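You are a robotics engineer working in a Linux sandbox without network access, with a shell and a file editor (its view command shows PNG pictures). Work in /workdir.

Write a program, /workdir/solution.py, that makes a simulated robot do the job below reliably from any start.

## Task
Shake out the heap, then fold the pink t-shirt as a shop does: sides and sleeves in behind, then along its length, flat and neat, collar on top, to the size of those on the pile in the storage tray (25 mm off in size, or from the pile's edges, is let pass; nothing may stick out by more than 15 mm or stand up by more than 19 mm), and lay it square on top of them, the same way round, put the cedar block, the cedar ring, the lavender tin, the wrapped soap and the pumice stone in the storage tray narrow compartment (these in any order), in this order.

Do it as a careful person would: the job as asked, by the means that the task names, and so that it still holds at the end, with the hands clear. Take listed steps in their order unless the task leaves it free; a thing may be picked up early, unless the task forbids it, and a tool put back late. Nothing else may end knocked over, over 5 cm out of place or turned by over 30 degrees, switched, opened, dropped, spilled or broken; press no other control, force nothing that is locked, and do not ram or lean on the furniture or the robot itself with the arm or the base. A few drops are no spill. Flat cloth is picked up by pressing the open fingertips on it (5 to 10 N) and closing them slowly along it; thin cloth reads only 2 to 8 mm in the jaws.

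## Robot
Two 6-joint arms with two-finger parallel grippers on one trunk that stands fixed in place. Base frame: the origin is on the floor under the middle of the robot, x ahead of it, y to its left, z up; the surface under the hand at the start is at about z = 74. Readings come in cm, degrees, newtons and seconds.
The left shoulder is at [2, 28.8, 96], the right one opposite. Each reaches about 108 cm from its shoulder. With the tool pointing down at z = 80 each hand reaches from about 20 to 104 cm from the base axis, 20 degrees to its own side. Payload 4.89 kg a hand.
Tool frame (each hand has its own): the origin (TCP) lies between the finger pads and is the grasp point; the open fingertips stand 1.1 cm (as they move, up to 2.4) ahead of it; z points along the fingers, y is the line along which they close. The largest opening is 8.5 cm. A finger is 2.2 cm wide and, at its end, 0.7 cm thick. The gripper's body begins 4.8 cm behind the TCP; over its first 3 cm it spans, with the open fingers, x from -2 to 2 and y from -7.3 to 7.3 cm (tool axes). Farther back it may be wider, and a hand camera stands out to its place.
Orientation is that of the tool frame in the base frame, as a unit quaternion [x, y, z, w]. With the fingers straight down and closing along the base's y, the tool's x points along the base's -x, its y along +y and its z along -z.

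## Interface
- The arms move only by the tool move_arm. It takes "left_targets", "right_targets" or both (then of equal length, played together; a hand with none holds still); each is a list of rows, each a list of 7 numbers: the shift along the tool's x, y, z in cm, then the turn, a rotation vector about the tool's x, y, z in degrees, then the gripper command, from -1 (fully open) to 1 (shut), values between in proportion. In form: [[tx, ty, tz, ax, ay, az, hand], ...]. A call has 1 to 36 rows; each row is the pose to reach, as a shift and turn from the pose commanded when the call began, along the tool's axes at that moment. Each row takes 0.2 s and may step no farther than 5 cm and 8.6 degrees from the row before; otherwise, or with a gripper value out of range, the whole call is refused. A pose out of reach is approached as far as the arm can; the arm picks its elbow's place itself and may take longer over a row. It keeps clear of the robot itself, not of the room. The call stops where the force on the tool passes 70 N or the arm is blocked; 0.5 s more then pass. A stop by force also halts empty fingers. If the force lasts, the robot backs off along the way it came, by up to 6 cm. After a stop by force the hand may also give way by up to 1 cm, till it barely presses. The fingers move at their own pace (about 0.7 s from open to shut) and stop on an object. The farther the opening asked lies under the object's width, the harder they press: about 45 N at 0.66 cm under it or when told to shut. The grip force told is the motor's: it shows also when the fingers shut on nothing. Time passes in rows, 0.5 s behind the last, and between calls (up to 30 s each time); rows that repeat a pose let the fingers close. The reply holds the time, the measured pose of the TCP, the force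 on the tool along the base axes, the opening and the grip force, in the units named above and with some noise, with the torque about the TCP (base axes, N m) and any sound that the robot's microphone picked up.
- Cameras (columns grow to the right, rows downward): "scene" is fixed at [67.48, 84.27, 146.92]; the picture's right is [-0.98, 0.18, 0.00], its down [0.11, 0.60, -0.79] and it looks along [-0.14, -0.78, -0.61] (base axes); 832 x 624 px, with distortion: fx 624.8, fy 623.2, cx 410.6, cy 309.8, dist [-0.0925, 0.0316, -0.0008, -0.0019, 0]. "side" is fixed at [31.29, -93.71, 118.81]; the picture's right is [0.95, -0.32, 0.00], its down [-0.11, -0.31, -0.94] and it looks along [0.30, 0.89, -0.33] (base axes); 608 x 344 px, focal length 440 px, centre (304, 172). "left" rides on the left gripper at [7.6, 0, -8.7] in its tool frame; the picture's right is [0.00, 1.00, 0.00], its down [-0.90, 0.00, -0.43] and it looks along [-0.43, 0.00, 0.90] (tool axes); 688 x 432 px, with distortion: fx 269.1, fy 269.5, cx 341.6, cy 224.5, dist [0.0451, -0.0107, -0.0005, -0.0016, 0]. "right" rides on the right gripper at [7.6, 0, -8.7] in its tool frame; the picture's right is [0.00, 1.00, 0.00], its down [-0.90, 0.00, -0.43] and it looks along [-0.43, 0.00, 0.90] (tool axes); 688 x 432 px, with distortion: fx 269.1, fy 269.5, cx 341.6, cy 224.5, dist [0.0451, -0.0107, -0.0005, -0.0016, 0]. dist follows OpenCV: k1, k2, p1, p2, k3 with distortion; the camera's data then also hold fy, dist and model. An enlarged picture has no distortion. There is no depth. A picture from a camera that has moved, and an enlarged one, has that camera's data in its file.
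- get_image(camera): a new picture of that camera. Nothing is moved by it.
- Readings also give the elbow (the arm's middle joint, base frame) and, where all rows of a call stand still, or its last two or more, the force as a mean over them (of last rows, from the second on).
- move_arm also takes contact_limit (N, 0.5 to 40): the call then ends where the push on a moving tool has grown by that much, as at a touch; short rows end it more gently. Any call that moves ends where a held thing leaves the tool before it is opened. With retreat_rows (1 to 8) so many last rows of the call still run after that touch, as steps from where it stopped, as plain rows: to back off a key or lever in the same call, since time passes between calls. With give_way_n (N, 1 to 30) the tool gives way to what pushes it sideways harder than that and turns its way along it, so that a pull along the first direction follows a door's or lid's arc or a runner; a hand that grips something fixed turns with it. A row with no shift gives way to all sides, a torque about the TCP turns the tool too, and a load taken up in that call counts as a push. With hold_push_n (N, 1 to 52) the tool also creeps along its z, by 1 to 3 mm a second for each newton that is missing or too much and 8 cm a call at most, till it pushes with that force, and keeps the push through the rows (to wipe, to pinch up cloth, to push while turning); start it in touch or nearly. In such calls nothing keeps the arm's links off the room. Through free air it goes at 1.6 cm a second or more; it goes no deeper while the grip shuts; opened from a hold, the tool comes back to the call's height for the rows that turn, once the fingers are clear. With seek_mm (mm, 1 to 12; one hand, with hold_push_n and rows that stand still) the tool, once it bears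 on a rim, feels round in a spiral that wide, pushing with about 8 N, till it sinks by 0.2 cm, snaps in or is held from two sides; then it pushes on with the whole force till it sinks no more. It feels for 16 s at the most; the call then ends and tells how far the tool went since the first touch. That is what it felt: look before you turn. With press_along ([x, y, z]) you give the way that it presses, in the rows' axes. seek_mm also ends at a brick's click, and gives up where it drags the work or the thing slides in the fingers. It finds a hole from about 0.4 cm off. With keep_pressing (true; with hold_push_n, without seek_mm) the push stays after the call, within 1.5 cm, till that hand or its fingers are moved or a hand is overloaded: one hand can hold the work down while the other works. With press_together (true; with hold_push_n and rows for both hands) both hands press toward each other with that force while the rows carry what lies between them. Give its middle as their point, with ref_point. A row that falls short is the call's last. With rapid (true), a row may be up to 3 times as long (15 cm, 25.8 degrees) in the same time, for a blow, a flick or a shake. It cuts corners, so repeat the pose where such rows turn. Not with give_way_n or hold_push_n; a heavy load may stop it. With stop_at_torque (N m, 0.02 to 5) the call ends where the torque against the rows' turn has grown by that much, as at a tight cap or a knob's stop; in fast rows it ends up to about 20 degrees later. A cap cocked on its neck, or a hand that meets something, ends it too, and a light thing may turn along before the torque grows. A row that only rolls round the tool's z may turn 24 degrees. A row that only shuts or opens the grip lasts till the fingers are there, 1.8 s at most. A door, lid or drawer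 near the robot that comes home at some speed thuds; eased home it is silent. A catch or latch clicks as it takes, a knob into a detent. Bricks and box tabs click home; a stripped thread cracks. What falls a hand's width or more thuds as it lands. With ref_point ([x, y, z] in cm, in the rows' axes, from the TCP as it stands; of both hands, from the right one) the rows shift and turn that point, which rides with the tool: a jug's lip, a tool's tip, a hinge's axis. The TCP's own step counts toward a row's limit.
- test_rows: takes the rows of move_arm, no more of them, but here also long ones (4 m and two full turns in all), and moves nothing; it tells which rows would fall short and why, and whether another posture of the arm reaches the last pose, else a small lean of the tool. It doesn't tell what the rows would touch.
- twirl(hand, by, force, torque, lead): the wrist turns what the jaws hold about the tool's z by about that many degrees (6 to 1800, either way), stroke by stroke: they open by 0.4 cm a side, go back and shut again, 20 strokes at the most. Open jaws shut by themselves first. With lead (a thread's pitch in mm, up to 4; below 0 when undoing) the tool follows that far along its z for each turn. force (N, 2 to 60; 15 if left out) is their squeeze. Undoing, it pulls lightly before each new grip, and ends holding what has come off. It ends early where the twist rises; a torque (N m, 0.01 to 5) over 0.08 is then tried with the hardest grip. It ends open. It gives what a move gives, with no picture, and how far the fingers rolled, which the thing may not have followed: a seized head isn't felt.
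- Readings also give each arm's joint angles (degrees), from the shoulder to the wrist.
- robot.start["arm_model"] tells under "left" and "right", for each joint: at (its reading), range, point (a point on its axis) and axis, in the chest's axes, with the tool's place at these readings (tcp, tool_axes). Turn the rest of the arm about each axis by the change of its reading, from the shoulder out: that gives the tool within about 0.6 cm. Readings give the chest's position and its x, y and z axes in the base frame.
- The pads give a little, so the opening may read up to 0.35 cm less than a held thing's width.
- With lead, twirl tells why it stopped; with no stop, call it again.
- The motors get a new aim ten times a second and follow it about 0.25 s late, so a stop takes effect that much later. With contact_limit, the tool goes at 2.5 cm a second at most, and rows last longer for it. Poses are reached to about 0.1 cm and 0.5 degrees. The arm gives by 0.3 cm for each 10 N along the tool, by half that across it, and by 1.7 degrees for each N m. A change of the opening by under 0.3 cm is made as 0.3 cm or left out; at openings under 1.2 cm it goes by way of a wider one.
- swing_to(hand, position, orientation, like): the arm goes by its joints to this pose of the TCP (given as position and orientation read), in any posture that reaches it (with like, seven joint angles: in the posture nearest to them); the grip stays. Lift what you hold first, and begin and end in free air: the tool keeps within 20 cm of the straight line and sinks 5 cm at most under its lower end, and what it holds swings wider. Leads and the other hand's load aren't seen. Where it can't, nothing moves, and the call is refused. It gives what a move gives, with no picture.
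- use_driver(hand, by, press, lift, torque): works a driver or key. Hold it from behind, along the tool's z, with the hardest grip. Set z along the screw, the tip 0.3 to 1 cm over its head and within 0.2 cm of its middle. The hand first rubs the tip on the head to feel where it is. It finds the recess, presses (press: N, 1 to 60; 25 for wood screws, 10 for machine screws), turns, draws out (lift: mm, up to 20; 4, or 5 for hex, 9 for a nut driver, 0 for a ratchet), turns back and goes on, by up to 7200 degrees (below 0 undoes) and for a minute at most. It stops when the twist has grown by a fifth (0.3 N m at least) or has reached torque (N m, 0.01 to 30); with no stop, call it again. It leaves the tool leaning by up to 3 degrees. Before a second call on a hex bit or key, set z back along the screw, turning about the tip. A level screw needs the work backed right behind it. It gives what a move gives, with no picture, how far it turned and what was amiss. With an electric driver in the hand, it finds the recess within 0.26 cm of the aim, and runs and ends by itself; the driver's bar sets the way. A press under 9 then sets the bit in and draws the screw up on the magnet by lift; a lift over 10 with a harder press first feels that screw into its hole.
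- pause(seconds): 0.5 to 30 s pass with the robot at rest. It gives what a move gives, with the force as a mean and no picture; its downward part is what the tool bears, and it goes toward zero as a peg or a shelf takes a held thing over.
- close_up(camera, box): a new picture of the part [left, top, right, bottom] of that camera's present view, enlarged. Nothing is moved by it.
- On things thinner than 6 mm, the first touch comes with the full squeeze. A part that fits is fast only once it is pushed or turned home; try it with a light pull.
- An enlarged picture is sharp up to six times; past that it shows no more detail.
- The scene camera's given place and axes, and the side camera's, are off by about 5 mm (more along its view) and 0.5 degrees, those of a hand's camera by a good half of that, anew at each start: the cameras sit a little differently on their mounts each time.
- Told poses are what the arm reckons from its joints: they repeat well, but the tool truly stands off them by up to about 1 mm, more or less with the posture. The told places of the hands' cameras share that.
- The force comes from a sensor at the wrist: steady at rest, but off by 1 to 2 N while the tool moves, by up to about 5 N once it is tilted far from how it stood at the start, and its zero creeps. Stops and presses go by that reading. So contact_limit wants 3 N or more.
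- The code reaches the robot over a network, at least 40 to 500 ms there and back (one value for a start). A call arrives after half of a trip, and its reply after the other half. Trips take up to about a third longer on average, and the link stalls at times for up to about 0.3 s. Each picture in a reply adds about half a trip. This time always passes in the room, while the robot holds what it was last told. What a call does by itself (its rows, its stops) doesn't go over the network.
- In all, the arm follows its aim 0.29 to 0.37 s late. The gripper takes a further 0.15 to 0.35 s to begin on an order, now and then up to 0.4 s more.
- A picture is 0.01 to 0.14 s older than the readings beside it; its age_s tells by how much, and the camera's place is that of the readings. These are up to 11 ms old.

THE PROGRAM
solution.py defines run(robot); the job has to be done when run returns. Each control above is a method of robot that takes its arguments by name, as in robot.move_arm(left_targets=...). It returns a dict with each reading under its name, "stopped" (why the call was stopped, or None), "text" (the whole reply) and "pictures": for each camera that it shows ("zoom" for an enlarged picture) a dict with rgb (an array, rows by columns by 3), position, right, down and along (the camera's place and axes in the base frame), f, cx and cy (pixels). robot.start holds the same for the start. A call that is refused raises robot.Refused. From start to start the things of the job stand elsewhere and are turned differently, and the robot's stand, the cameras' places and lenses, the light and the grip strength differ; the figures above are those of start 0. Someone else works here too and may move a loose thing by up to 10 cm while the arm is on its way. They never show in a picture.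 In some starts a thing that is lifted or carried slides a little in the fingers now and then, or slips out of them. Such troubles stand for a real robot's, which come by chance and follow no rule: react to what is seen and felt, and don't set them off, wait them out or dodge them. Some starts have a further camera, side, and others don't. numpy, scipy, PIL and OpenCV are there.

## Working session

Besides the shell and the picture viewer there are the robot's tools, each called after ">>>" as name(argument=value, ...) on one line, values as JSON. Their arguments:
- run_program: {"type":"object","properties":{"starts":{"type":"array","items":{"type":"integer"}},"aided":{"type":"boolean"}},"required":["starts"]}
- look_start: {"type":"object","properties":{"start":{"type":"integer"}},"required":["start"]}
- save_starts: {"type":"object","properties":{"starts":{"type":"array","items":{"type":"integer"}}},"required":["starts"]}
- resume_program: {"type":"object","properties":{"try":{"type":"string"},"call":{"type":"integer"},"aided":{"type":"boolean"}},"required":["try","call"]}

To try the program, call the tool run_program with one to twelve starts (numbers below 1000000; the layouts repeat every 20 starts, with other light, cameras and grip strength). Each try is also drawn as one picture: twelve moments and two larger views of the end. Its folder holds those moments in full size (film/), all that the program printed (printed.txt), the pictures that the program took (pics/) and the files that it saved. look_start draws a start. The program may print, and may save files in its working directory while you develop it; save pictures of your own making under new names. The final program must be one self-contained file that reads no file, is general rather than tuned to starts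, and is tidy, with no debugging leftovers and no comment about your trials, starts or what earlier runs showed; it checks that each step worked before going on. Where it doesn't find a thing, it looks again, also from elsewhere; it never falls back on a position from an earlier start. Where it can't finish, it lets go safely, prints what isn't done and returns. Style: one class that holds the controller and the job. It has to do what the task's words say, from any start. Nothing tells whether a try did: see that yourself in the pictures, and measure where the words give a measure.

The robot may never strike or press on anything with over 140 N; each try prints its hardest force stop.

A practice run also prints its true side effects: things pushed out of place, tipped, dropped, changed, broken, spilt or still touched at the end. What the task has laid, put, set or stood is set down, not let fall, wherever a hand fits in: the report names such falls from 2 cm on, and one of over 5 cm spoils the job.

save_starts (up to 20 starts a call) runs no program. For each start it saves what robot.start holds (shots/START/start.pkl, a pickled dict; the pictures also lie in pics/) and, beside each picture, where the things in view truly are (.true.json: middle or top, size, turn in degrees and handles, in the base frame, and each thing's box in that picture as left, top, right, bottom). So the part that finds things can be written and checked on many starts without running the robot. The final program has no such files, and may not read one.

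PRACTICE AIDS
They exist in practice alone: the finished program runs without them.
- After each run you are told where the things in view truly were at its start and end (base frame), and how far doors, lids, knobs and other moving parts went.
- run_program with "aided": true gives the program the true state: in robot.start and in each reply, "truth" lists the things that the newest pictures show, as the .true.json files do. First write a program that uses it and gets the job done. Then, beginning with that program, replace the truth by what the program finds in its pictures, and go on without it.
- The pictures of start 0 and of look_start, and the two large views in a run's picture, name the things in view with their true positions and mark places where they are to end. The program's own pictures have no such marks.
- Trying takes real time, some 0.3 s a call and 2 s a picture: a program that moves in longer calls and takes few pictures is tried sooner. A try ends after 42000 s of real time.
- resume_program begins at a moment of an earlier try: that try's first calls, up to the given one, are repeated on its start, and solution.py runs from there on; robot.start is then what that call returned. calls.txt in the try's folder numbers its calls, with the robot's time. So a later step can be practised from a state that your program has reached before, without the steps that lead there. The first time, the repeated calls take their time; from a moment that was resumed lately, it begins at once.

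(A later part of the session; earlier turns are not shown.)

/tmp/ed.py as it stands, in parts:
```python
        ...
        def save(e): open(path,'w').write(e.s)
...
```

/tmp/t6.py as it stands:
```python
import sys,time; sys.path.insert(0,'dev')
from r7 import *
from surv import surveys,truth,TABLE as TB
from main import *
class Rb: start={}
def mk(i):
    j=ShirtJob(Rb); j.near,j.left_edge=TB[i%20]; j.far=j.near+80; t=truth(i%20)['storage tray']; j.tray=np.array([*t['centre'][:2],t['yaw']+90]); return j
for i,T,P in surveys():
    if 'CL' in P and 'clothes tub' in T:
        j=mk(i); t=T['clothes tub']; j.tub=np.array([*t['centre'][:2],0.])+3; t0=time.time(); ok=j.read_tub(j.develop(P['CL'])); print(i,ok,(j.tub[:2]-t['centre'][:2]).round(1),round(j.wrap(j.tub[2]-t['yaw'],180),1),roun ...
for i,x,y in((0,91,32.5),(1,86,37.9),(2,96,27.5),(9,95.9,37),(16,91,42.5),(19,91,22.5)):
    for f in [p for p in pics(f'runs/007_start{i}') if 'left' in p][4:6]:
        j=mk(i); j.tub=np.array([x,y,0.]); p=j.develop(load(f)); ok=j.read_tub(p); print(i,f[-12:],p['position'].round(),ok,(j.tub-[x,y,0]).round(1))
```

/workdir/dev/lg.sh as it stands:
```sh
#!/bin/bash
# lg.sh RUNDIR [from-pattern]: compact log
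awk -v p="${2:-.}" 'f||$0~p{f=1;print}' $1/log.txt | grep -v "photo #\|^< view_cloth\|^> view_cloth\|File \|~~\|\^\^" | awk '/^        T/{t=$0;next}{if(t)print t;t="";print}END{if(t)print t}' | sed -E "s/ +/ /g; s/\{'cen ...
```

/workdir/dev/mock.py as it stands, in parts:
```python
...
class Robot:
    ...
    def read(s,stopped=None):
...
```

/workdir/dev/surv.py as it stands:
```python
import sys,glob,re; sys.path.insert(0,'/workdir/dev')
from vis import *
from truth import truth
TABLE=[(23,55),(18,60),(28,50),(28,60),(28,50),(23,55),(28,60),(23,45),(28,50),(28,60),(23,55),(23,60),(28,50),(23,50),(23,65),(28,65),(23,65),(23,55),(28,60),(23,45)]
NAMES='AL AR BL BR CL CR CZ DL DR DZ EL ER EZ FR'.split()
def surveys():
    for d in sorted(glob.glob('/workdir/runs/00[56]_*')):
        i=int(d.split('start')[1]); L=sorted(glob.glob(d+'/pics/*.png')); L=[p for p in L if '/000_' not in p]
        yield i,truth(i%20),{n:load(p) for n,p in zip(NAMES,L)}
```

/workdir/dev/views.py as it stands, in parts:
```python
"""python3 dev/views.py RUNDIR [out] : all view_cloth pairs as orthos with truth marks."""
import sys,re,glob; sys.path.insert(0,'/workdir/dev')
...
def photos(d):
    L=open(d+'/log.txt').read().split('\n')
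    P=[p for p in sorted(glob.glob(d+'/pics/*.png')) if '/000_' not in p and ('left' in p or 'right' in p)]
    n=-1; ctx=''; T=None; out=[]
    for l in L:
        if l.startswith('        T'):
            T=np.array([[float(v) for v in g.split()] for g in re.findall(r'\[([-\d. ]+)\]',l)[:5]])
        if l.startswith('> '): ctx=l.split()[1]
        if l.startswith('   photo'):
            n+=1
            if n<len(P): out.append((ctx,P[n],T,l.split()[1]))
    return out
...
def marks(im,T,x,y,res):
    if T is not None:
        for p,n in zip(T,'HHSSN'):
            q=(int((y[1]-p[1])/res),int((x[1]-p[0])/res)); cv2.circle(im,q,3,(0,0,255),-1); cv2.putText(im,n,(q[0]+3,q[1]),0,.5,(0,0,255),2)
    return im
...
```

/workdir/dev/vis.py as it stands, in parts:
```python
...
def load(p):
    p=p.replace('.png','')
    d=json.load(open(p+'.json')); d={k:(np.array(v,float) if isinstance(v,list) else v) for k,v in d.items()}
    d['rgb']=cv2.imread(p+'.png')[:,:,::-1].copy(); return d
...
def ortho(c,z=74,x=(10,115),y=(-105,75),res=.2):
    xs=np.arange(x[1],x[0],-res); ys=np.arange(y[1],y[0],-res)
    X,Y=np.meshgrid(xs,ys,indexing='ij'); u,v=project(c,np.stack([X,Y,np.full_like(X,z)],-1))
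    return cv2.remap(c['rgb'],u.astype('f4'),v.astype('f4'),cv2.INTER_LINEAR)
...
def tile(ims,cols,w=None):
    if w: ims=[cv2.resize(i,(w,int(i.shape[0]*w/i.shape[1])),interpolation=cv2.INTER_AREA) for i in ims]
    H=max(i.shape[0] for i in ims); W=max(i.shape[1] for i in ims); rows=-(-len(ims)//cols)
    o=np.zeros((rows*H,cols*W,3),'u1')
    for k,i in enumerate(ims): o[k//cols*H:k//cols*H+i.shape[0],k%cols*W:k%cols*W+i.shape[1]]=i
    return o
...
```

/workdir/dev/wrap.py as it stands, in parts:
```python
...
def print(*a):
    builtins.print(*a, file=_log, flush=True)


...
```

View /workdir/dev/o.png

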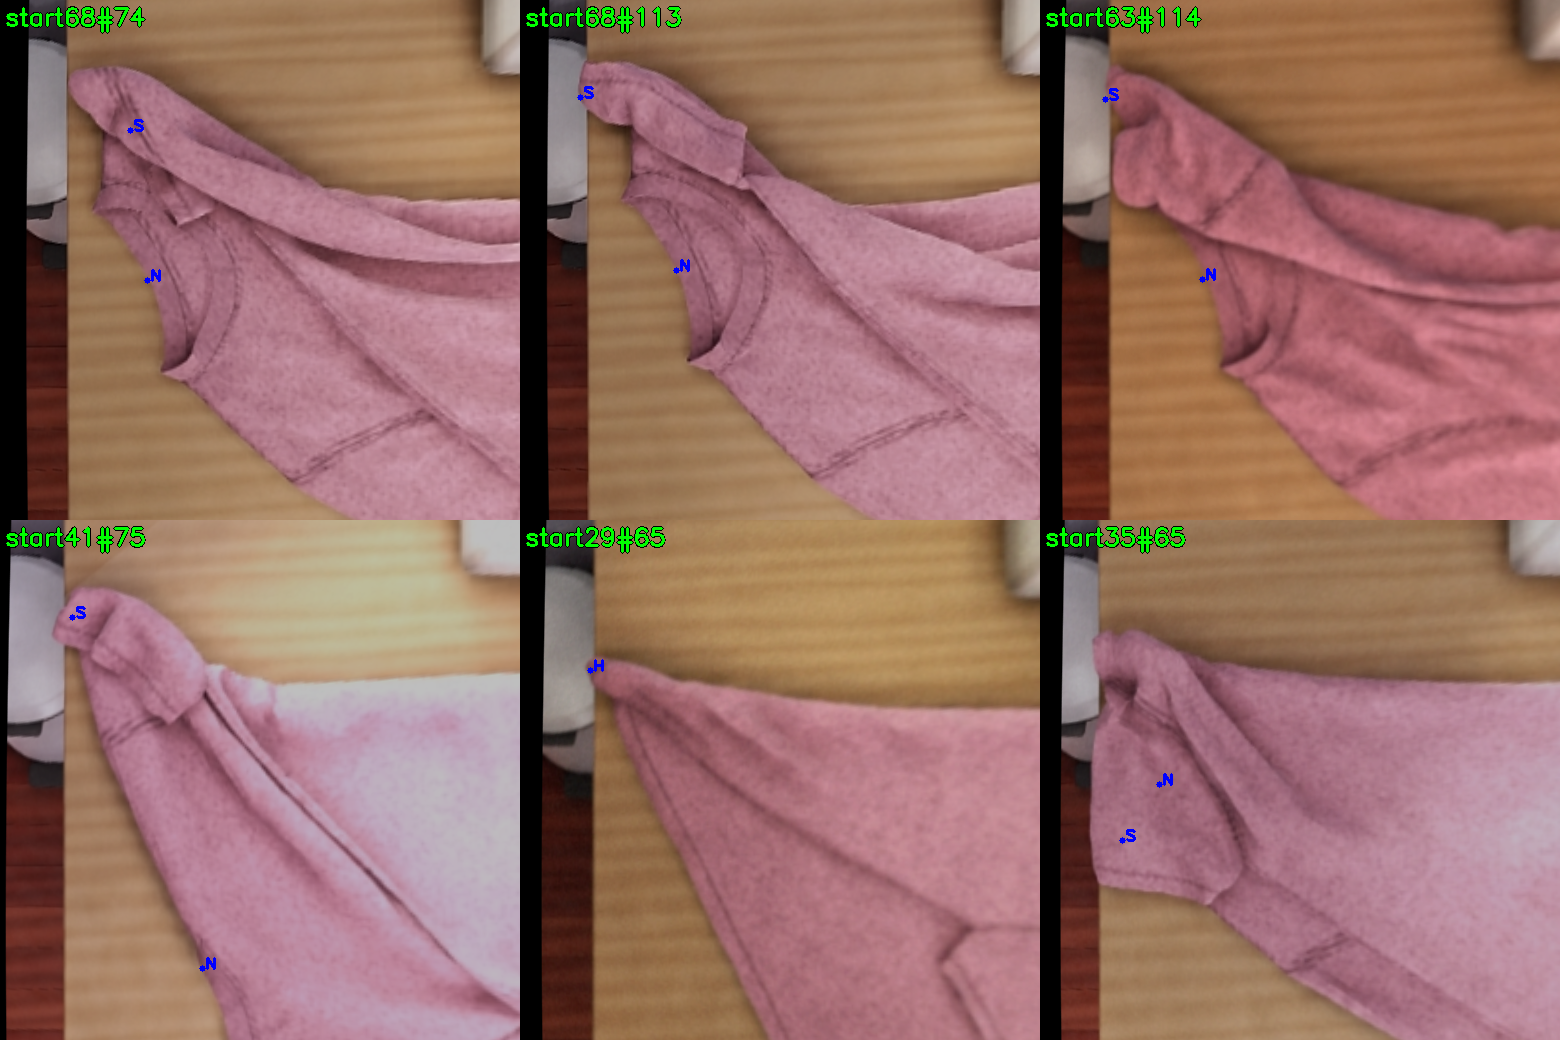

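```bash
cd /workdir; cat > dev/z2.py <<'EOF'
from views import *
ims=[]
for d in sorted(glob.glob('runs/01[456]_*')):
    L=open(d+'/log.txt').read().split('\n'); P=photos(d); last=None; ph=None
    for i,l in enumerate(L):
        if l.startswith('   photo'): ph=l.split()[1]
        if l.startswith('> pinch_tip') or (l.startswith('> pinch ') and not L[i-1].startswith('> pinch_tip')):
            m=re.search(r'(left|right):? ?\[([-\d.]+) ([-\d.]+)',l)
            if m: last=[m.group(1),float(m.group(2)),float(m.group(3)),ph,None]
        if last and ' n1 ' in l: last[4]=re.search(r'w([\d.]+ g\d+)',l).group(1)
        if l.startswith('> lay_diagonal') and last:
            p=[p for p in P if p[3]==last[3]][0]; x=(last[1]-13,last[1]+13); y=(last[2]-15,last[2]+11) if last[0]=='left' else (last[2]-11,last[2]+15); res=.11
            im=ortho(load(p[1]),74.5,x,y,res); im=np.clip(im*(200/np.percentile(im[...,0],90)),0,255).astype('u1')
            cv2.circle(im,(int((y[1]-last[2])/res),int((x[1]-last[1])/res)),4,(0,0,0),-1)
            T=[q for q in P if int(q[3][1:])>int(last[3][1:]) and q[0]=='view_cloth'][0][2]
            dS=min(np.linalg.norm(T[2]-T[4]),np.linalg.norm(T[3]-T[4]))
            im=marks(im,p[2],x,y,res); cv2.putText(im,'%s%s %s SN%.0f'%(d[6:8]+'s'+d.split('start')[1],last[3],last[4],dS),(2,14),0,.48,(0,0,0),2); ims.append(im)
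save('dev/o.png',tile(ims,7)); print(len(ims))
EOF
python3 dev/z2.py
```

```text
29
```

View /workdir/dev/o.png

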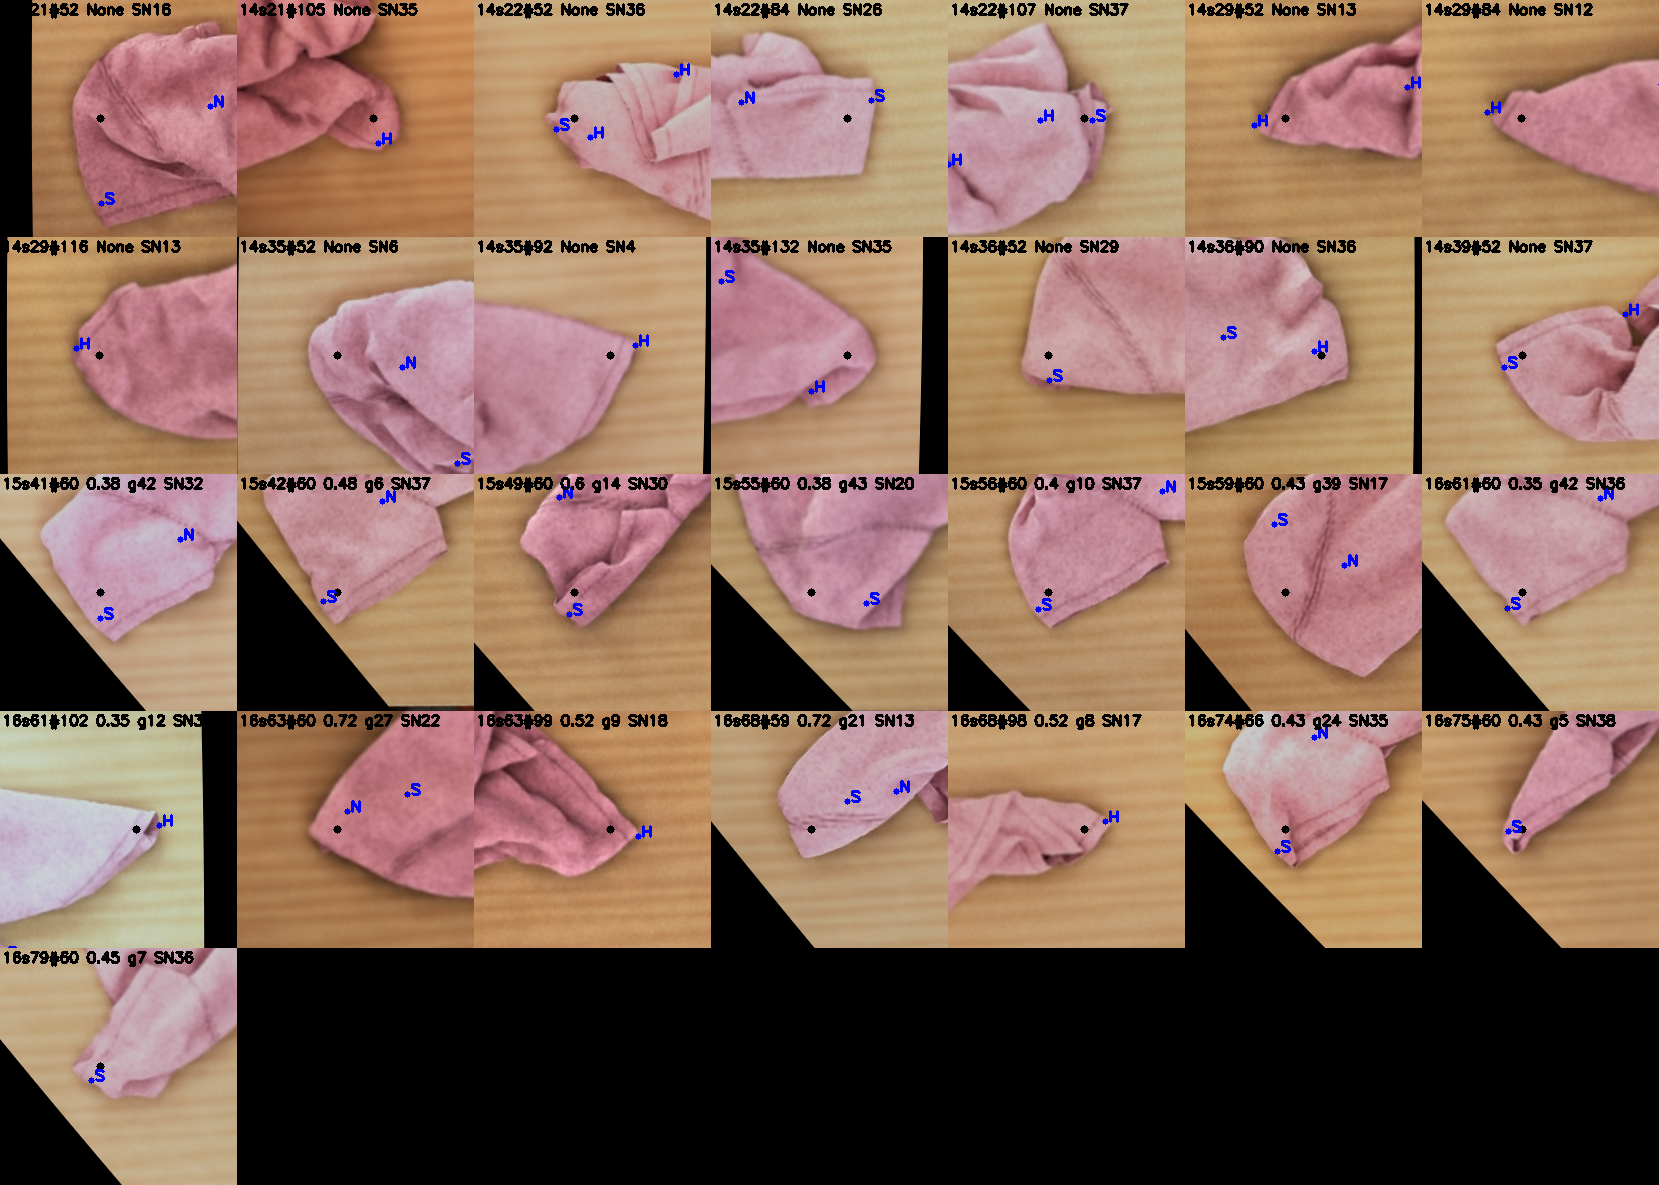

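```bash
cd /workdir; python3 dev/t6.py runs/016_start* 2>&1 | cut -c1-170; dev/lg.sh runs/016_start61 shake_by | head -40 | cut -c1-200
```

```text
16s61#76   1913 [2.45, 0.45, 0.73, 1.31]  0.1s
16s61#117  1908 [2.52, 0.52, 0.46, 1.38, 0.2]  DIAG 0.2s
16s61#144  2656 [1.37, 0.38, 1.38, 1.37]  0.2s
16s63#75   1463 [1.69, 0.34, 1.38, 1.46]  0.1s
16s63#114  1400 [2.52, 1.14, 0.56, 1.18]  0.1s
16s68#74   1562 [2.26, 0.58, 0.51, 1.0]  0.2s
16s68#113  1541 [2.49, 0.6, 0.44, 1.09]  0.1s
16s74#81   1889 [2.4, 0.39, 0.34, 1.43, 0.22]  DIAG 0.2s
16s74#108  2695 [0.84, 0.21, 1.23, 1.35] FLAT span 57.4 nape err [0.5 0.2] neck [[0.016, -0.8, -1.6], [0.014, -0.0, -0.0]] 0.3s
16s74#122  2837 [0.96, 0.15, 1.31, 1.52] FLAT span 56.6 nape err [1. 0.] neck [[0.078, 0.4, -1.2], [0.08, 0.8, -0.8]] 0.3s
16s74#135  2482 [0.76, 0.1, 1.36, 1.29] FLAT span 56.8 nape err [-0.6  0.1] neck [[0.01, -0.4, -0.8], [0.014, 1.6, -0.4]] 0.3s
16s74#146  1788 [1.46, 0.21, 1.44, 1.26]  0.1s
16s75#77   2051 [2.38, 0.48, 0.42, 1.4, 0.18]  DIAG 0.2s
16s75#104  2718 [0.34, 0.15, 1.35, 1.44] FLAT span 58.5 nape err [-0.8  0.1] neck [[0.096, 0.8, -0.0], [0.098, 0.4, -1.6]] 0.3s
16s75#116  2715 [0.41, 0.18, 1.32, 1.3] FLAT span 58.9 nape err [-0.4  0.2] neck [[0.01, 0.8, -1.2], [0.014, -0.0, -0.8]] 0.3s
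16s75#127  1864 [1.35, 0.15, 1.31, 1.3]  0.1s
16s79#75   1784 [2.4, 0.35, 0.33, 1.38, 0.19]  DIAG 0.2s
16s79#102  2900 [0.56, 0.16, 1.29, 1.32] FLAT span 57.6 nape err [-0.1  0.3] neck [[0.008, 0.4, -0.4], [0.01, -0.0, -1.2]] 0.3s
16s79#116  2992 [0.71, 0.16, 1.33, 1.43] FLAT span 58.3 nape err [-0.2  0.3] neck [[0.061, 0.4, -0.4], [0.062, 0.4, -1.2]] 0.3s
16s79#128  2712 [0.49, 0.07, 1.28, 1.32] FLAT span 57.8 nape err [-0.7  0.2] neck [[0.008, 0.8, -1.6], [0.009, -0.0, -1.6]] 0.3s
16s79#139  1895 [1.34, 0.07, 1.3, 1.31]  0.1s
> shake_by_shoulders ({left:[55.8 54.0] right:[30.0 34.0]}) 
> pinch ({left:[55.8 54.0 74.0 27.8 0.4 0.2] right:[30.0 34.0 74.0 110.0 -6.6 18.1]} 5.2) 
 6943s c221.4 #120 n13 | l [55.7 54.0 74.1 28.1 0.2 0.4] F[0.3 -0.1 0.1] w5.21 g0 | r [30.0 34.1 74.2 110.2 -6.3 18.3] F[-1.0 0.0 0.5] w5.24 g0 
 7184s c226.8 #121 n13 {hold_push_n:9} | l [55.8 54.0 74.2 28.0 0.7 -0.3] e0.5 F[-0.6 -1.9 6.4] w1.19 g1 | r [30.0 34.3 74.4 110.3 -6.7 18.2] F[0.8 1.3 9.4] w1.24 g2 
 T ([34.4 17.9 76.3] [73.2 -7.1 75.5] [24.6 15.4 74.1] [74.4 59.3 75.1] [39.4 47.5 74.8]) top_z: 77.8, lies_open: 0.54}
 7415s c232.5 #122 n1 | l [55.8 54.0 74.2 27.8 0.7 0.2] F[-0.4 -0.2 5.2] w0.41 g9 | r [30.0 34.3 74.4 110.1 -6.5 18.2] F[-0.4 -2.0 10.0] w0.41 g6 
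 T ([34.5 18.0 76.6] [73.2 -7.1 75.4] [24.4 15.9 74.1] [74.2 59.4 75.0] [39.4 47.3 75.0]) top_z: 77.7, lies_open: 0.54}
 7627s c238.7 #123 n25 | l [60.2 8.2 149.7 25.0 34.8 -13.2] F[-0.5 -0.4 0.4] w0.35 g9 | r [30.1 -5.8 149.6 97.2 3.2 22.6] e0.5 F[2.3 0.6 0.4] w0.41 g6 
 T ([64.1 5.8 89.8] [35.5 -10.4 88.6] [27.9 -2.6 132.1] [57.8 13.6 134.7] [42.8 4.1 148.4]) top_z: 152.2, lies_open: 0.11}
 7742s c242.4 #125 n14 | l [53.6 38.6 111.1 25.0 0.2 0.0] F[-2.1 -1.1 -0.3] w0.35 g8 | r [23.4 24.3 111.0 97.1 -9.0 16.9] F[2.9 -0.5 0.6] w0.41 g6 
 T ([63.4 9.6 74.3] [29.6 -5.0 76.6] [20.9 26.4 93.6] [55.5 45.8 95.4] [36.3 34.1 112.8]) top_z: 113.7, lies_open: 0.38}
 7867s c246.6 #127 n11 | l [52.2 45.2 104.0 25.0 -0.1 0.1] F[0.2 0.5 -0.3] w0.35 g8 | r [61.0 13.2 110.7 90.2 -0.1 0.1] F[-1.4 -1.3 -0.7] w8.53 g0 
 T ([63.9 7.3 74.2] [27.4 4.0 75.8] [29.7 31.8 74.1] [52.8 52.4 88.5] [48.6 45.5 92.1]) top_z: 106.5, lies_open: 0.38}
> pinch ({right:[61.2 10.0 74.0 115.0 0.0 0.0]} 6.0 0.280) 
 7957s c249.7 #130 n9 | r [61.2 10.1 74.0 114.9 0.0 -0.2] F[-1.0 -0.1 -0.3] w5.99 g0 
 T ([63.7 7.2 74.2] [27.4 4.0 75.8] [29.7 31.8 74.1] [52.5 52.4 88.5] [48.7 45.4 92.1]) top_z: 106.5, lies_open: 0.38}
 8050s c253.4 #132 n13 {hold_push_n:9} | r [61.3 10.1 74.2 115.2 -0.0 0.4] F[-3.4 -1.4 8.3] w1.35 g2 
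 T ([63.9 8.6 74.8] [27.4 4.0 75.8] [29.7 31.8 74.1] [52.5 52.4 88.5] [48.7 45.4 92.1]) top_z: 106.5, lies_open: 0.37}
 8205s c259.4 #134 n1 | r [61.3 10.1 74.2 115.1 -0.1 0.6] F[-1.9 -1.3 8.0] w0.51 g10 
 T ([63.6 8.4 74.5] [27.4 4.0 75.8] [29.7 31.8 74.1] [52.5 52.3 88.5] [48.7 45.4 92.1]) top_z: 106.5, lies_open: 0.37}
> lay_flat () {left_yaw:0.000}
 8316s c263.3 #136 n15 | l [73.9 51.6 142.0 0.5 26.7 9.6] F[0.7 1.1 0.6] w0.35 g8 | r [73.8 1.9 141.7 89.8 41.4 17.1] e0.5 F[-2.3 0.2 0.0] w0.49 g8 
 T ([74.7 -1.0 142.2] [75.3 -2.5 100.3] [68.9 50.9 91.2] [77.6 51.4 126.7] [70.8 56.7 128.9]) top_z: 144.8, lies_open: 0.16}
> stretch (15) 
 8412s c266.6 #138 n15 {contact_limit:3.5} stopped in row 13 (left hand): the force on the tool changed by as muc | l [74.1 56.8 141.9 0.2 26.7 9.3] e2.4 F[0.6 -1.7 1.1] w0.41 g9 | r [73.9 -3.2 141.7 
 T ([74.7 -6.2 142.4] [73.9 -3.4 99.7] [67.9 50.0 91.3] [77.2 47.4 129.4] [68.5 59.9 128.3]) top_z: 144.7, lies_open: 0.12}
< stretch 58.9 
 8668s c274.9 #140 n35 | l [26.1 56.1 75.5 -0.3 -3.9 -11.1] F[1.0 -1.4 -0.2] w0.41 g8 | r [26.1 -3.1 75.4 90.2 0.3 0.0] F[-0.8 0.3 0.8] w0.49 g8 
 T ([27.6 -5.7 76.1] [57.1 0.7 75.3] [61.5 52.0 74.1] [39.2 48.2 74.7] [34.9 61.2 72.4]) top_z: 78.2, lies_open: 0.73}
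> release ({left:1 right:-1}) 
 8761s c277.9 #142 n7 | l [26.5 57.1 92.0 -0.1 -4.3 -9.5] F[0.3 0.1 -0.7] w4.0 g0 | r [26.1 -3.1 92.0 90.2 0.2 0.1] F[-1.1 -0.5 -0.5] w4.0 g0 
 T ([25.2 -5.8 76.0] [57.1 0.7 75.3] [61.5 52.0 74.1] [39.2 48.1 74.7] [35.2 61.2 72.0]) top_z: 77.8, lies_open: 0.75}
 8767s c280.1 #143 n7 | l [49.1 44.8 116.8 -90.2 -0.1 -0.1] F[-0.2 0.1 -0.5] w8.53 g0 | r [49.1 5.9 116.7 90.2 -0.4 -0.1] F[-1.4 -0.4 0.1] w8.53 g0 
> match_spread (<(350, 362)> <(350, 362, 2)>) 
< fit_part ([39.2 -3.8 86.4] 1.5) 
< fit_part ([43.5 -4.9 82.4] 0.309) 
< match_spread (None None) 
 area 2666.0
> match_diagonal (<(350, 362)> <(350, 362, 2)>) 
< fit_part ([89.3 7.7 156.4] 1.4) 
```

View /workdir/dev/o.png

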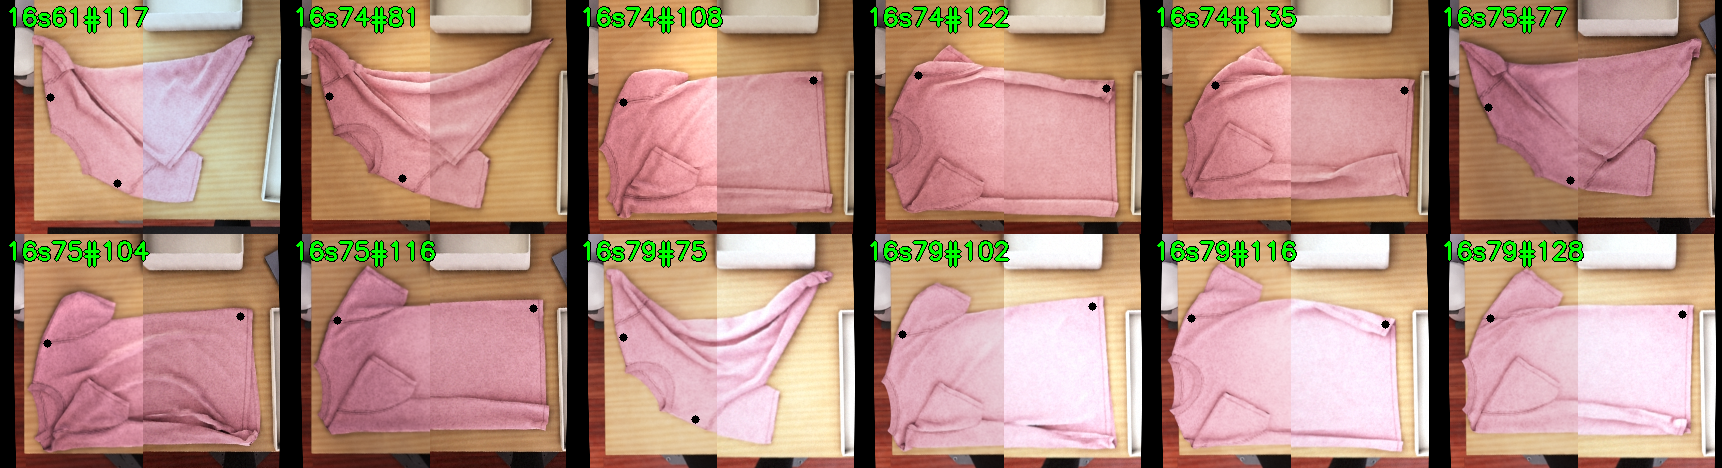

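```bash
cd /workdir; dev/lg.sh runs/016_start74 "> fold_second" | head -75 | cut -c1-215; ls runs/016_start74/pics | tr '\n' ' ' | cut -c1-2500
```

```text
> fold_second_side ([45.0 27.7 90.0] <(352, 383)> <(352, 383, 2)>) 
< fit_part ([27.7 -1.1 74.1] 0.181) 
> pinch ({left:[73.2 40.8 74.1 -89.0 -2.8 -0.0] right:[64.9 -5.4 74.1 91.0 -2.8 -0.0]} 4.6 0.280 {left:[71.4 40.8 74.1 -89.0 -7.0 -0.1] right:[63.1 -5.5 74.1 91.0 -7.0 -0.1]}) 
 8057s c278.2 #138 n10 | l [73.3 40.8 74.4 -88.9 -2.8 -0.4] F[-0.6 -0.2 -0.1] w4.61 g0 | r [65.1 -5.3 74.3 91.3 -2.5 0.2] F[0.4 0.6 -0.1] w4.64 g0 
 T ([62.7 -7.9 74.2] [43.0 -3.3 74.6] [51.2 49.1 74.9] [71.1 40.3 74.1] [45.6 59.7 74.2]) top_z: 77.5, lies_open: 0.7}
 8162s c281.6 #139 n13 {hold_push_n:9} | l [71.5 40.8 74.2 -89.0 -6.8 0.1] e0.5 F[1.6 0.1 6.4] w1.33 g0 | r [63.2 -5.4 74.0 91.0 -6.5 -0.1] e0.7 F[4.3 0.3 7.5] w1.4 g1 
 T ([62.4 -7.9 74.1] [43.0 -3.2 74.6] [51.2 49.1 74.9] [71.0 40.3 74.0] [45.6 59.7 74.2]) top_z: 77.5, lies_open: 0.69}
 8384s c287.4 #140 n1 | l [71.3 40.8 74.2 -88.9 -7.3 0.1] F[-1.5 0.3 9.3] w0.43 g24 | r [63.0 -5.4 74.1 91.1 -7.3 -0.1] F[-0.9 1.6 9.0] w0.36 g9 
 T ([62.6 -7.9 74.1] [43.0 -3.2 74.6] [51.2 49.1 74.9] [71.0 40.3 74.0] [45.6 59.7 74.2]) top_z: 77.5, lies_open: 0.69}
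 8551s c291.7 #141 n17 | l [46.9 40.4 75.0 -89.1 28.2 0.5] e0.5 F[1.3 1.4 0.3] w0.43 g24 | r [56.8 -5.6 75.1 90.9 35.3 0.3] F[0.7 -0.6 -0.1] w0.32 g7 
 T ([59.1 -7.8 76.0] [43.0 -3.2 74.6] [50.9 48.2 74.9] [47.6 39.8 75.3] [45.9 59.4 74.2]) top_z: 78.6, lies_open: 0.53}
> release ({left:1 right:-1} 3.0) 
 8636s c294.9 #143 n7 | l [44.5 40.4 92.0 -89.1 21.0 0.2] F[0.8 0.5 -1.1] w3.02 g0 | r [53.9 -5.7 92.0 91.0 35.3 0.2] F[0.6 -1.2 0.5] w2.99 g0 
 T ([58.7 -7.9 76.4] [43.0 -3.2 74.6] [50.7 48.2 74.6] [48.0 39.7 75.9] [45.8 59.4 74.2]) top_z: 78.4, lies_open: 0.54}
> smooth_cuff ([41.4 38.0] [52.0 28.8]) 
 8741s c299.3 #144 n18 | l [44.8 32.4 85.2 -131.2 -16.5 -18.8] F[-0.7 1.0 1.3] w6.98 g0 
 T ([58.7 -7.8 76.5] [43.0 -3.2 74.6] [48.8 45.5 75.6] [42.7 34.6 76.8] [45.0 57.9 74.3]) top_z: 78.4, lies_open: 0.51}
 8748s c301.4 #145 n6 | l [54.1 47.2 116.8 -90.2 -0.2 -0.3] F[-0.3 -0.2 -0.3] w8.53 g0 | r [54.1 8.3 116.8 89.8 0.0 0.2] F[0.1 0.0 -0.6] w8.53 g0 
> measure_fold ([45.0 27.7 90.0] <(28611, 2)>) 
< measure_fold ([44.0 25.8 94.1] [70.0 27.6]) 
 widths [24.6 28.4 28.4 28.6 28.4 28.8 28.9 28.6 26.9 26.1 26.1 26.3 25.9 25.4
 24.9]
> fold_hem ([44.0 25.8 94.1] [70.0 27.6] <(352, 383)> <(352, 383, 2)>) 
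> end_of ([44.0 25.8 94.1] <(28611, 2)> -1) 
< end_of ([46.5 -9.1 94.1] 11.1) 
> end_of ([44.0 25.8 94.1] <(28611, 2)> 1) 
< end_of ([41.7 59.5 94.1] 9.2) 
< fit_part ([36.1 -7.7 83.3] 0.228) 
> pinch ({left:[57.5 -6.5 74.2 4.1 -12.3 4.1] right:[35.4 -8.1 74.2 4.1 -0.3 4.1]} 5.0 0.280 {left:[57.3 -4.5 74.2 4.1 -12.7 10.3] right:[35.2 -6.1 74.2 4.1 -0.7 10.3]}) 
 8777s c305.6 #149 n13 | l [57.5 -6.8 74.7 3.8 -12.2 3.2] e0.5 F[-0.1 -4.5 8.0] w5.72 g4 | r [35.3 -8.2 74.4 4.1 -0.4 4.1] F[0.5 0.5 0.3] w5.0 g0 
 T ([58.7 -7.7 76.5] [43.0 -3.2 74.6] [48.8 45.5 75.6] [42.7 34.6 76.8] [45.0 57.9 74.3]) top_z: 78.4, lies_open: 0.51}
 8899s c309.0 #150 n13 {hold_push_n:9} | l [57.3 -4.3 74.4 4.8 -12.9 10.9] e0.5 F[-0.4 -2.9 9.4] w1.48 g0 | r [35.3 -6.3 74.6 3.9 -0.4 9.7] F[2.2 -5.3 5.3] w1.58 g2 
 T ([58.7 -7.1 74.5] [43.0 -3.2 74.6] [48.8 45.5 75.6] [42.7 34.6 76.8] [45.0 57.9 74.3]) top_z: 78.4, lies_open: 0.5}
 8973s c310.8 #151 n1 | l [57.3 -4.2 74.5 4.5 -12.5 11.3] F[0.9 -0.9 9.5] w0.0 g20 | r [35.2 -6.1 74.6 3.1 -0.4 9.4] F[-1.7 1.8 4.5] w1.04 g24 
 T ([58.8 -6.7 74.6] [43.0 -3.0 74.6] [48.8 45.5 75.6] [42.7 34.6 76.8] [45.0 57.9 74.3]) top_z: 78.4, lies_open: 0.5}
 9068s c313.7 #152 n10 | l [57.4 -6.8 74.0 3.9 -12.3 3.4] F[-3.4 -2.9 12.2] w7.27 g4 
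 T ([59.5 -7.2 75.1] [43.0 -3.0 74.6] [48.8 45.5 75.6] [42.7 34.6 76.8] [45.0 57.9 74.3]) top_z: 78.4, lies_open: 0.51}
 9209s c317.3 #154 n13 {hold_push_n:9} | l [57.5 -4.5 74.9 4.4 -12.8 10.6] F[3.0 -2.9 4.5] w1.51 g1 
 T ([59.5 -4.5 74.7] [42.8 -2.6 74.8] [48.8 45.5 75.6] [42.7 34.6 76.8] [45.0 57.9 74.3]) top_z: 78.4, lies_open: 0.49}
 9280s c319.0 #156 n1 | l [57.5 -4.5 74.9 4.2 -12.9 10.2] F[2.0 -3.7 3.5] w0.86 g24 
 T ([59.4 -4.3 74.6] [42.8 -2.6 74.9] [48.8 45.5 75.6] [42.7 34.6 76.8] [45.0 57.9 74.3]) top_z: 78.4, lies_open: 0.49}
 9382s c321.2 #158 n32 stopped in row 4 (left hand): the held thing left the tool; the comman | l [57.2 -1.8 81.6 5.0 -12.5 3.7] e14.2 F[-0.6 -1.7 -1.6] w0.79 g24 | r [34.8 -3.5 81.6 4.1 -0.5 3.4] e14.3 F[1.0 1.2 -5
 T ([59.1 -1.3 81.4] [43.3 -2.6 74.9] [48.8 45.5 75.6] [42.7 34.6 76.8] [45.0 57.9 74.3]) top_z: 82.9, lies_open: 0.49}
 9666s c326.9 #159 n30 stopped in row 25 (right hand): the held thing left the tool; the comm | l [57.7 -2.9 97.4 3.6 -12.0 -0.8] e11.1 F[-0.7 -0.1 0.5] w0.25 g24 | r [34.7 -4.5 97.4 4.0 -0.2 -0.8] e11.1 F[0.1 0.6 -
 T ([59.6 -2.8 97.2] [56.9 -3.8 74.6] [57.0 26.7 75.5] [49.6 16.6 76.7] [54.0 39.4 74.2]) top_z: 98.7, lies_open: 0.37}
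folding the shirt: what the hand held has slipped out of its fingers
> let_go () 
 9898s c333.5 #160 n26 | l [52.0 27.7 84.1 -90.0 0.1 -0.2] F[-0.1 -0.5 0.3] w0.25 g24 | r [47.9 -17.3 116.1 90.2 0.2 0.0] F[0.8 0.9 -0.6] w4.0 g0 
 T ([51.9 26.0 84.2] [53.6 16.2 74.8] [57.7 27.7 74.7] [54.6 35.9 74.5] [54.0 39.4 74.2]) top_z: 85.8, lies_open: 0.15}
 10010s c336.4 #161 n5 | l [52.0 27.6 99.0 -89.8 0.2 -0.2] F[0.2 0.0 0.2] w8.53 g0 
 T ([53.7 26.2 84.7] [53.6 16.2 74.8] [57.7 27.7 74.7] [54.6 35.9 74.5] [54.0 39.4 74.2]) top_z: 86.2, lies_open: 0.15}
 10023s c338.3 #162 n5 | l [54.0 47.1 116.9 -90.0 -0.2 0.2] F[0.2 -0.5 0.2] w8.53 g0 | r [54.0 8.3 116.8 89.7 -0.1 -0.1] F[0.2 0.2 -0.1] w8.53 g0 
 T ([53.6 26.2 84.7] [53.6 16.2 74.8] [57.7 27.7 74.7] [54.6 35.9 74.5] [54.0 39.4 74.2]) top_z: 86.2, lies_open: 0.15}
> match_spread (<(352, 383)> <(352, 383, 2)>) 
< fit_part ([39.3 -25.3 78.0] 2.4) 
< fit_part ([39.1 -25.2 77.8] 0.099) 
< match_spread (None None) 
 area 500.3125
> match_diagonal (<(352, 383)> <(352, 383, 2)>) 
< fit_part ([97.2 8.2 129.2] 1.8) 
< fit_part ([102.1 26.2 -159.9] 1.8) 
 area 500.3125
> grab_heap ([51.0 30.5]) 
 10035s c341.9 #166 n5 | l [46.5 27.9 109.7 -89.8 -0.0 9.6] F[0.2 0.1 0.3] w8.53 g0 | r [48.1 -17.3 116.0 90.3 -0.1 -0.1] F[0.6 0.6 -0.5] w8.53 g0 
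 10043s c344.5 #168 n3 | l [55.4 27.7 109.7 -90.3 0.2 9.6] F[-0.3 0.1 -0.2] w8.53 g0 | r [48.1 -17.3 116.0 89.8 -0.0 -0.2] F[0.5 0.1 -0.3] w8.53 g0 
> heap_top ((pic pic) [51.0 30.5]) 
< heap_top ([52.2 28.5] 85.0) 
 10306s c350.1 #170 n7 | l [52.2 28.3 80.6 -90.0 -0.3 0.0] F[0.8 0.1 1.5] w0.43 g24 
 T ([52.2 26.4 81.0] [53.6 16.2 74.9] [57.7 27.7 74.7] [54.6 36.0 74.4] [54.0 39.4 74.2]) top_z: 84.5, lies_open: 0.15}
< grab_heap left 
> take_lowest (left) {bunched:True}
> let_go () 
 10515s c356.1 #171 n26 | l [51.9 27.8 84.0 -90.0 0.0 0.0] F[0.0 0.6 0.6] w0.43 g23 | r [48.0 -17.3 116.0 89.8 0.1 0.4] F[0.2 0.8 -0.4] w8.53 g0 
 T ([51.9 25.8 84.5] [49.9 17.4 75.3] [54.7 39.8 74.9] [57.5 37.6 74.6] [54.2 40.0 74.2]) top_z: 87.4, lies_open: 0.15}
 10621s c359.9 #172 n5 | l [52.0 27.8 98.9 -90.0 0.2 0.0] F[-0.6 0.2 -0.2] w8.53 g0 
000_left.json 000_left.png 000_right.json 000_right.png 000_scene.json 000_scene.png 000_side.json 000_side.png 002_left.json 002_left.png 003_right.json 003_right.png 005_left.json 005_left.png 006_right.json 006_right.png 009_right.json 009_right.png 011_left.json 011_left.png 013_left.json 013_left.png 023_left.json 023_left.png 032_left.json 032_left.png 034_left.json 034_left.png 036_right.json 036_right.png 037_scene.json 037_scene.png 039_right.json 039_right.png 041_right.json 041_right.png 045_scene.json 045_scene.png 048_scene.json 048_scene.png 049_left.json 049_left.png 051_scene.json 051_scene.png 054_scene.json 054_scene.png 056_scene.json 056_scene.png 058_scene.json 058_scene.png 060_scene.json 060_scene.png 062_scene.json 062_scene.png 063_right.json 063_right.png 065_scene.json 065_scene.png 067_scene.json 067_scene.png 069_scene.json 069_scene.png 071_scene.json 071_scene.png 073_scene.json 073_scene.png 075_scene.json 075_scene.png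 076_left.json 076_left.png 078_scene.json 078_scene.png 080_scene.json 080_scene.png 082_scene.json 082_scene.png 084_scene.json 084_scene.png 086_scene.json 086_scene.png 089_scene.json 089_scene.png 092_left.json 092_left.png 093_right.json 093_right.png 094_scene.json 094_scene.png 101_scene.json 101_scene.png 103_scene.json 103_scene.png 105_scene.json 105_scene.png 106_right.json 106_right.png 108_scene.json 108_scene.png 110_scene.json 110_scene.png 112_scene.json 112_scene.png 114_scene.json 114_scene.png 116_scene.json 116_scene.png 118_scene.json 118_scene.png 121_left.json 121_left.png 122_right.json 122_right.png 123_scene.json 123_scene.png 129_scene.json 129_scene.png 131_scene.json 131_scene.png 133_scene.json 133_scene.png 136_left.json 136_left.png 137_right.json 137_right.png 138_scene.json 138_scene.png 145_scene.json 145_scene.png 147_scene.json 147_scene.png 150_left.json 150_left.png 151_right.json 151_right.png 152_scene.json 152_scene.png 158_scene.json 158_scene.png 162_left.json 162_left.png 163_right.json 163_right.png 164_scene.json 164_scene.png 169_scene.json 169_scene.png 171_scene.json 171_scene.png 173_scene.json 173_scene.png 180_left.json 180_left.png 181_right.json 181_right.png 182_scene.json 182_scene.png 184_left.json 184_left.png 186_left.json 186_left.png 193_right.json 193_right.png 195_right.json 195_right.png 197_right.json 197_right.png 199_right.json 199_right.png 202_right.json 202_right.png 204_right.json 204_right.png 206_right.json 206_right.png 214_right.json 
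```

```bash
cd /workdir; python3 dev/views.py runs/016_start74:3,4,5 runs/016_start75:3,4,5 runs/016_start79:4,5,6; grep -m3 -n "^[0-9.]* [0-9.]* [0-9.]* \[" runs/016_start7[459]/log.txt
```

```text
runs/016_start74/log.txt:46:24.0 104.0 64.5 [46.7 -35.3 -0.4] [35.9 27.4] [47.0 -31.0 -1.2]
runs/016_start75/log.txt:37:28.0 107.0 64.5 [51.3 -35.8 2.4] [35.8 27.4] [51.4 -31.4 1.7]
runs/016_start79/log.txt:37:24.0 103.0 45.0 [46.2 -51.8 2.1] [36.5 28.0] [46.4 -47.6 1.2]
```

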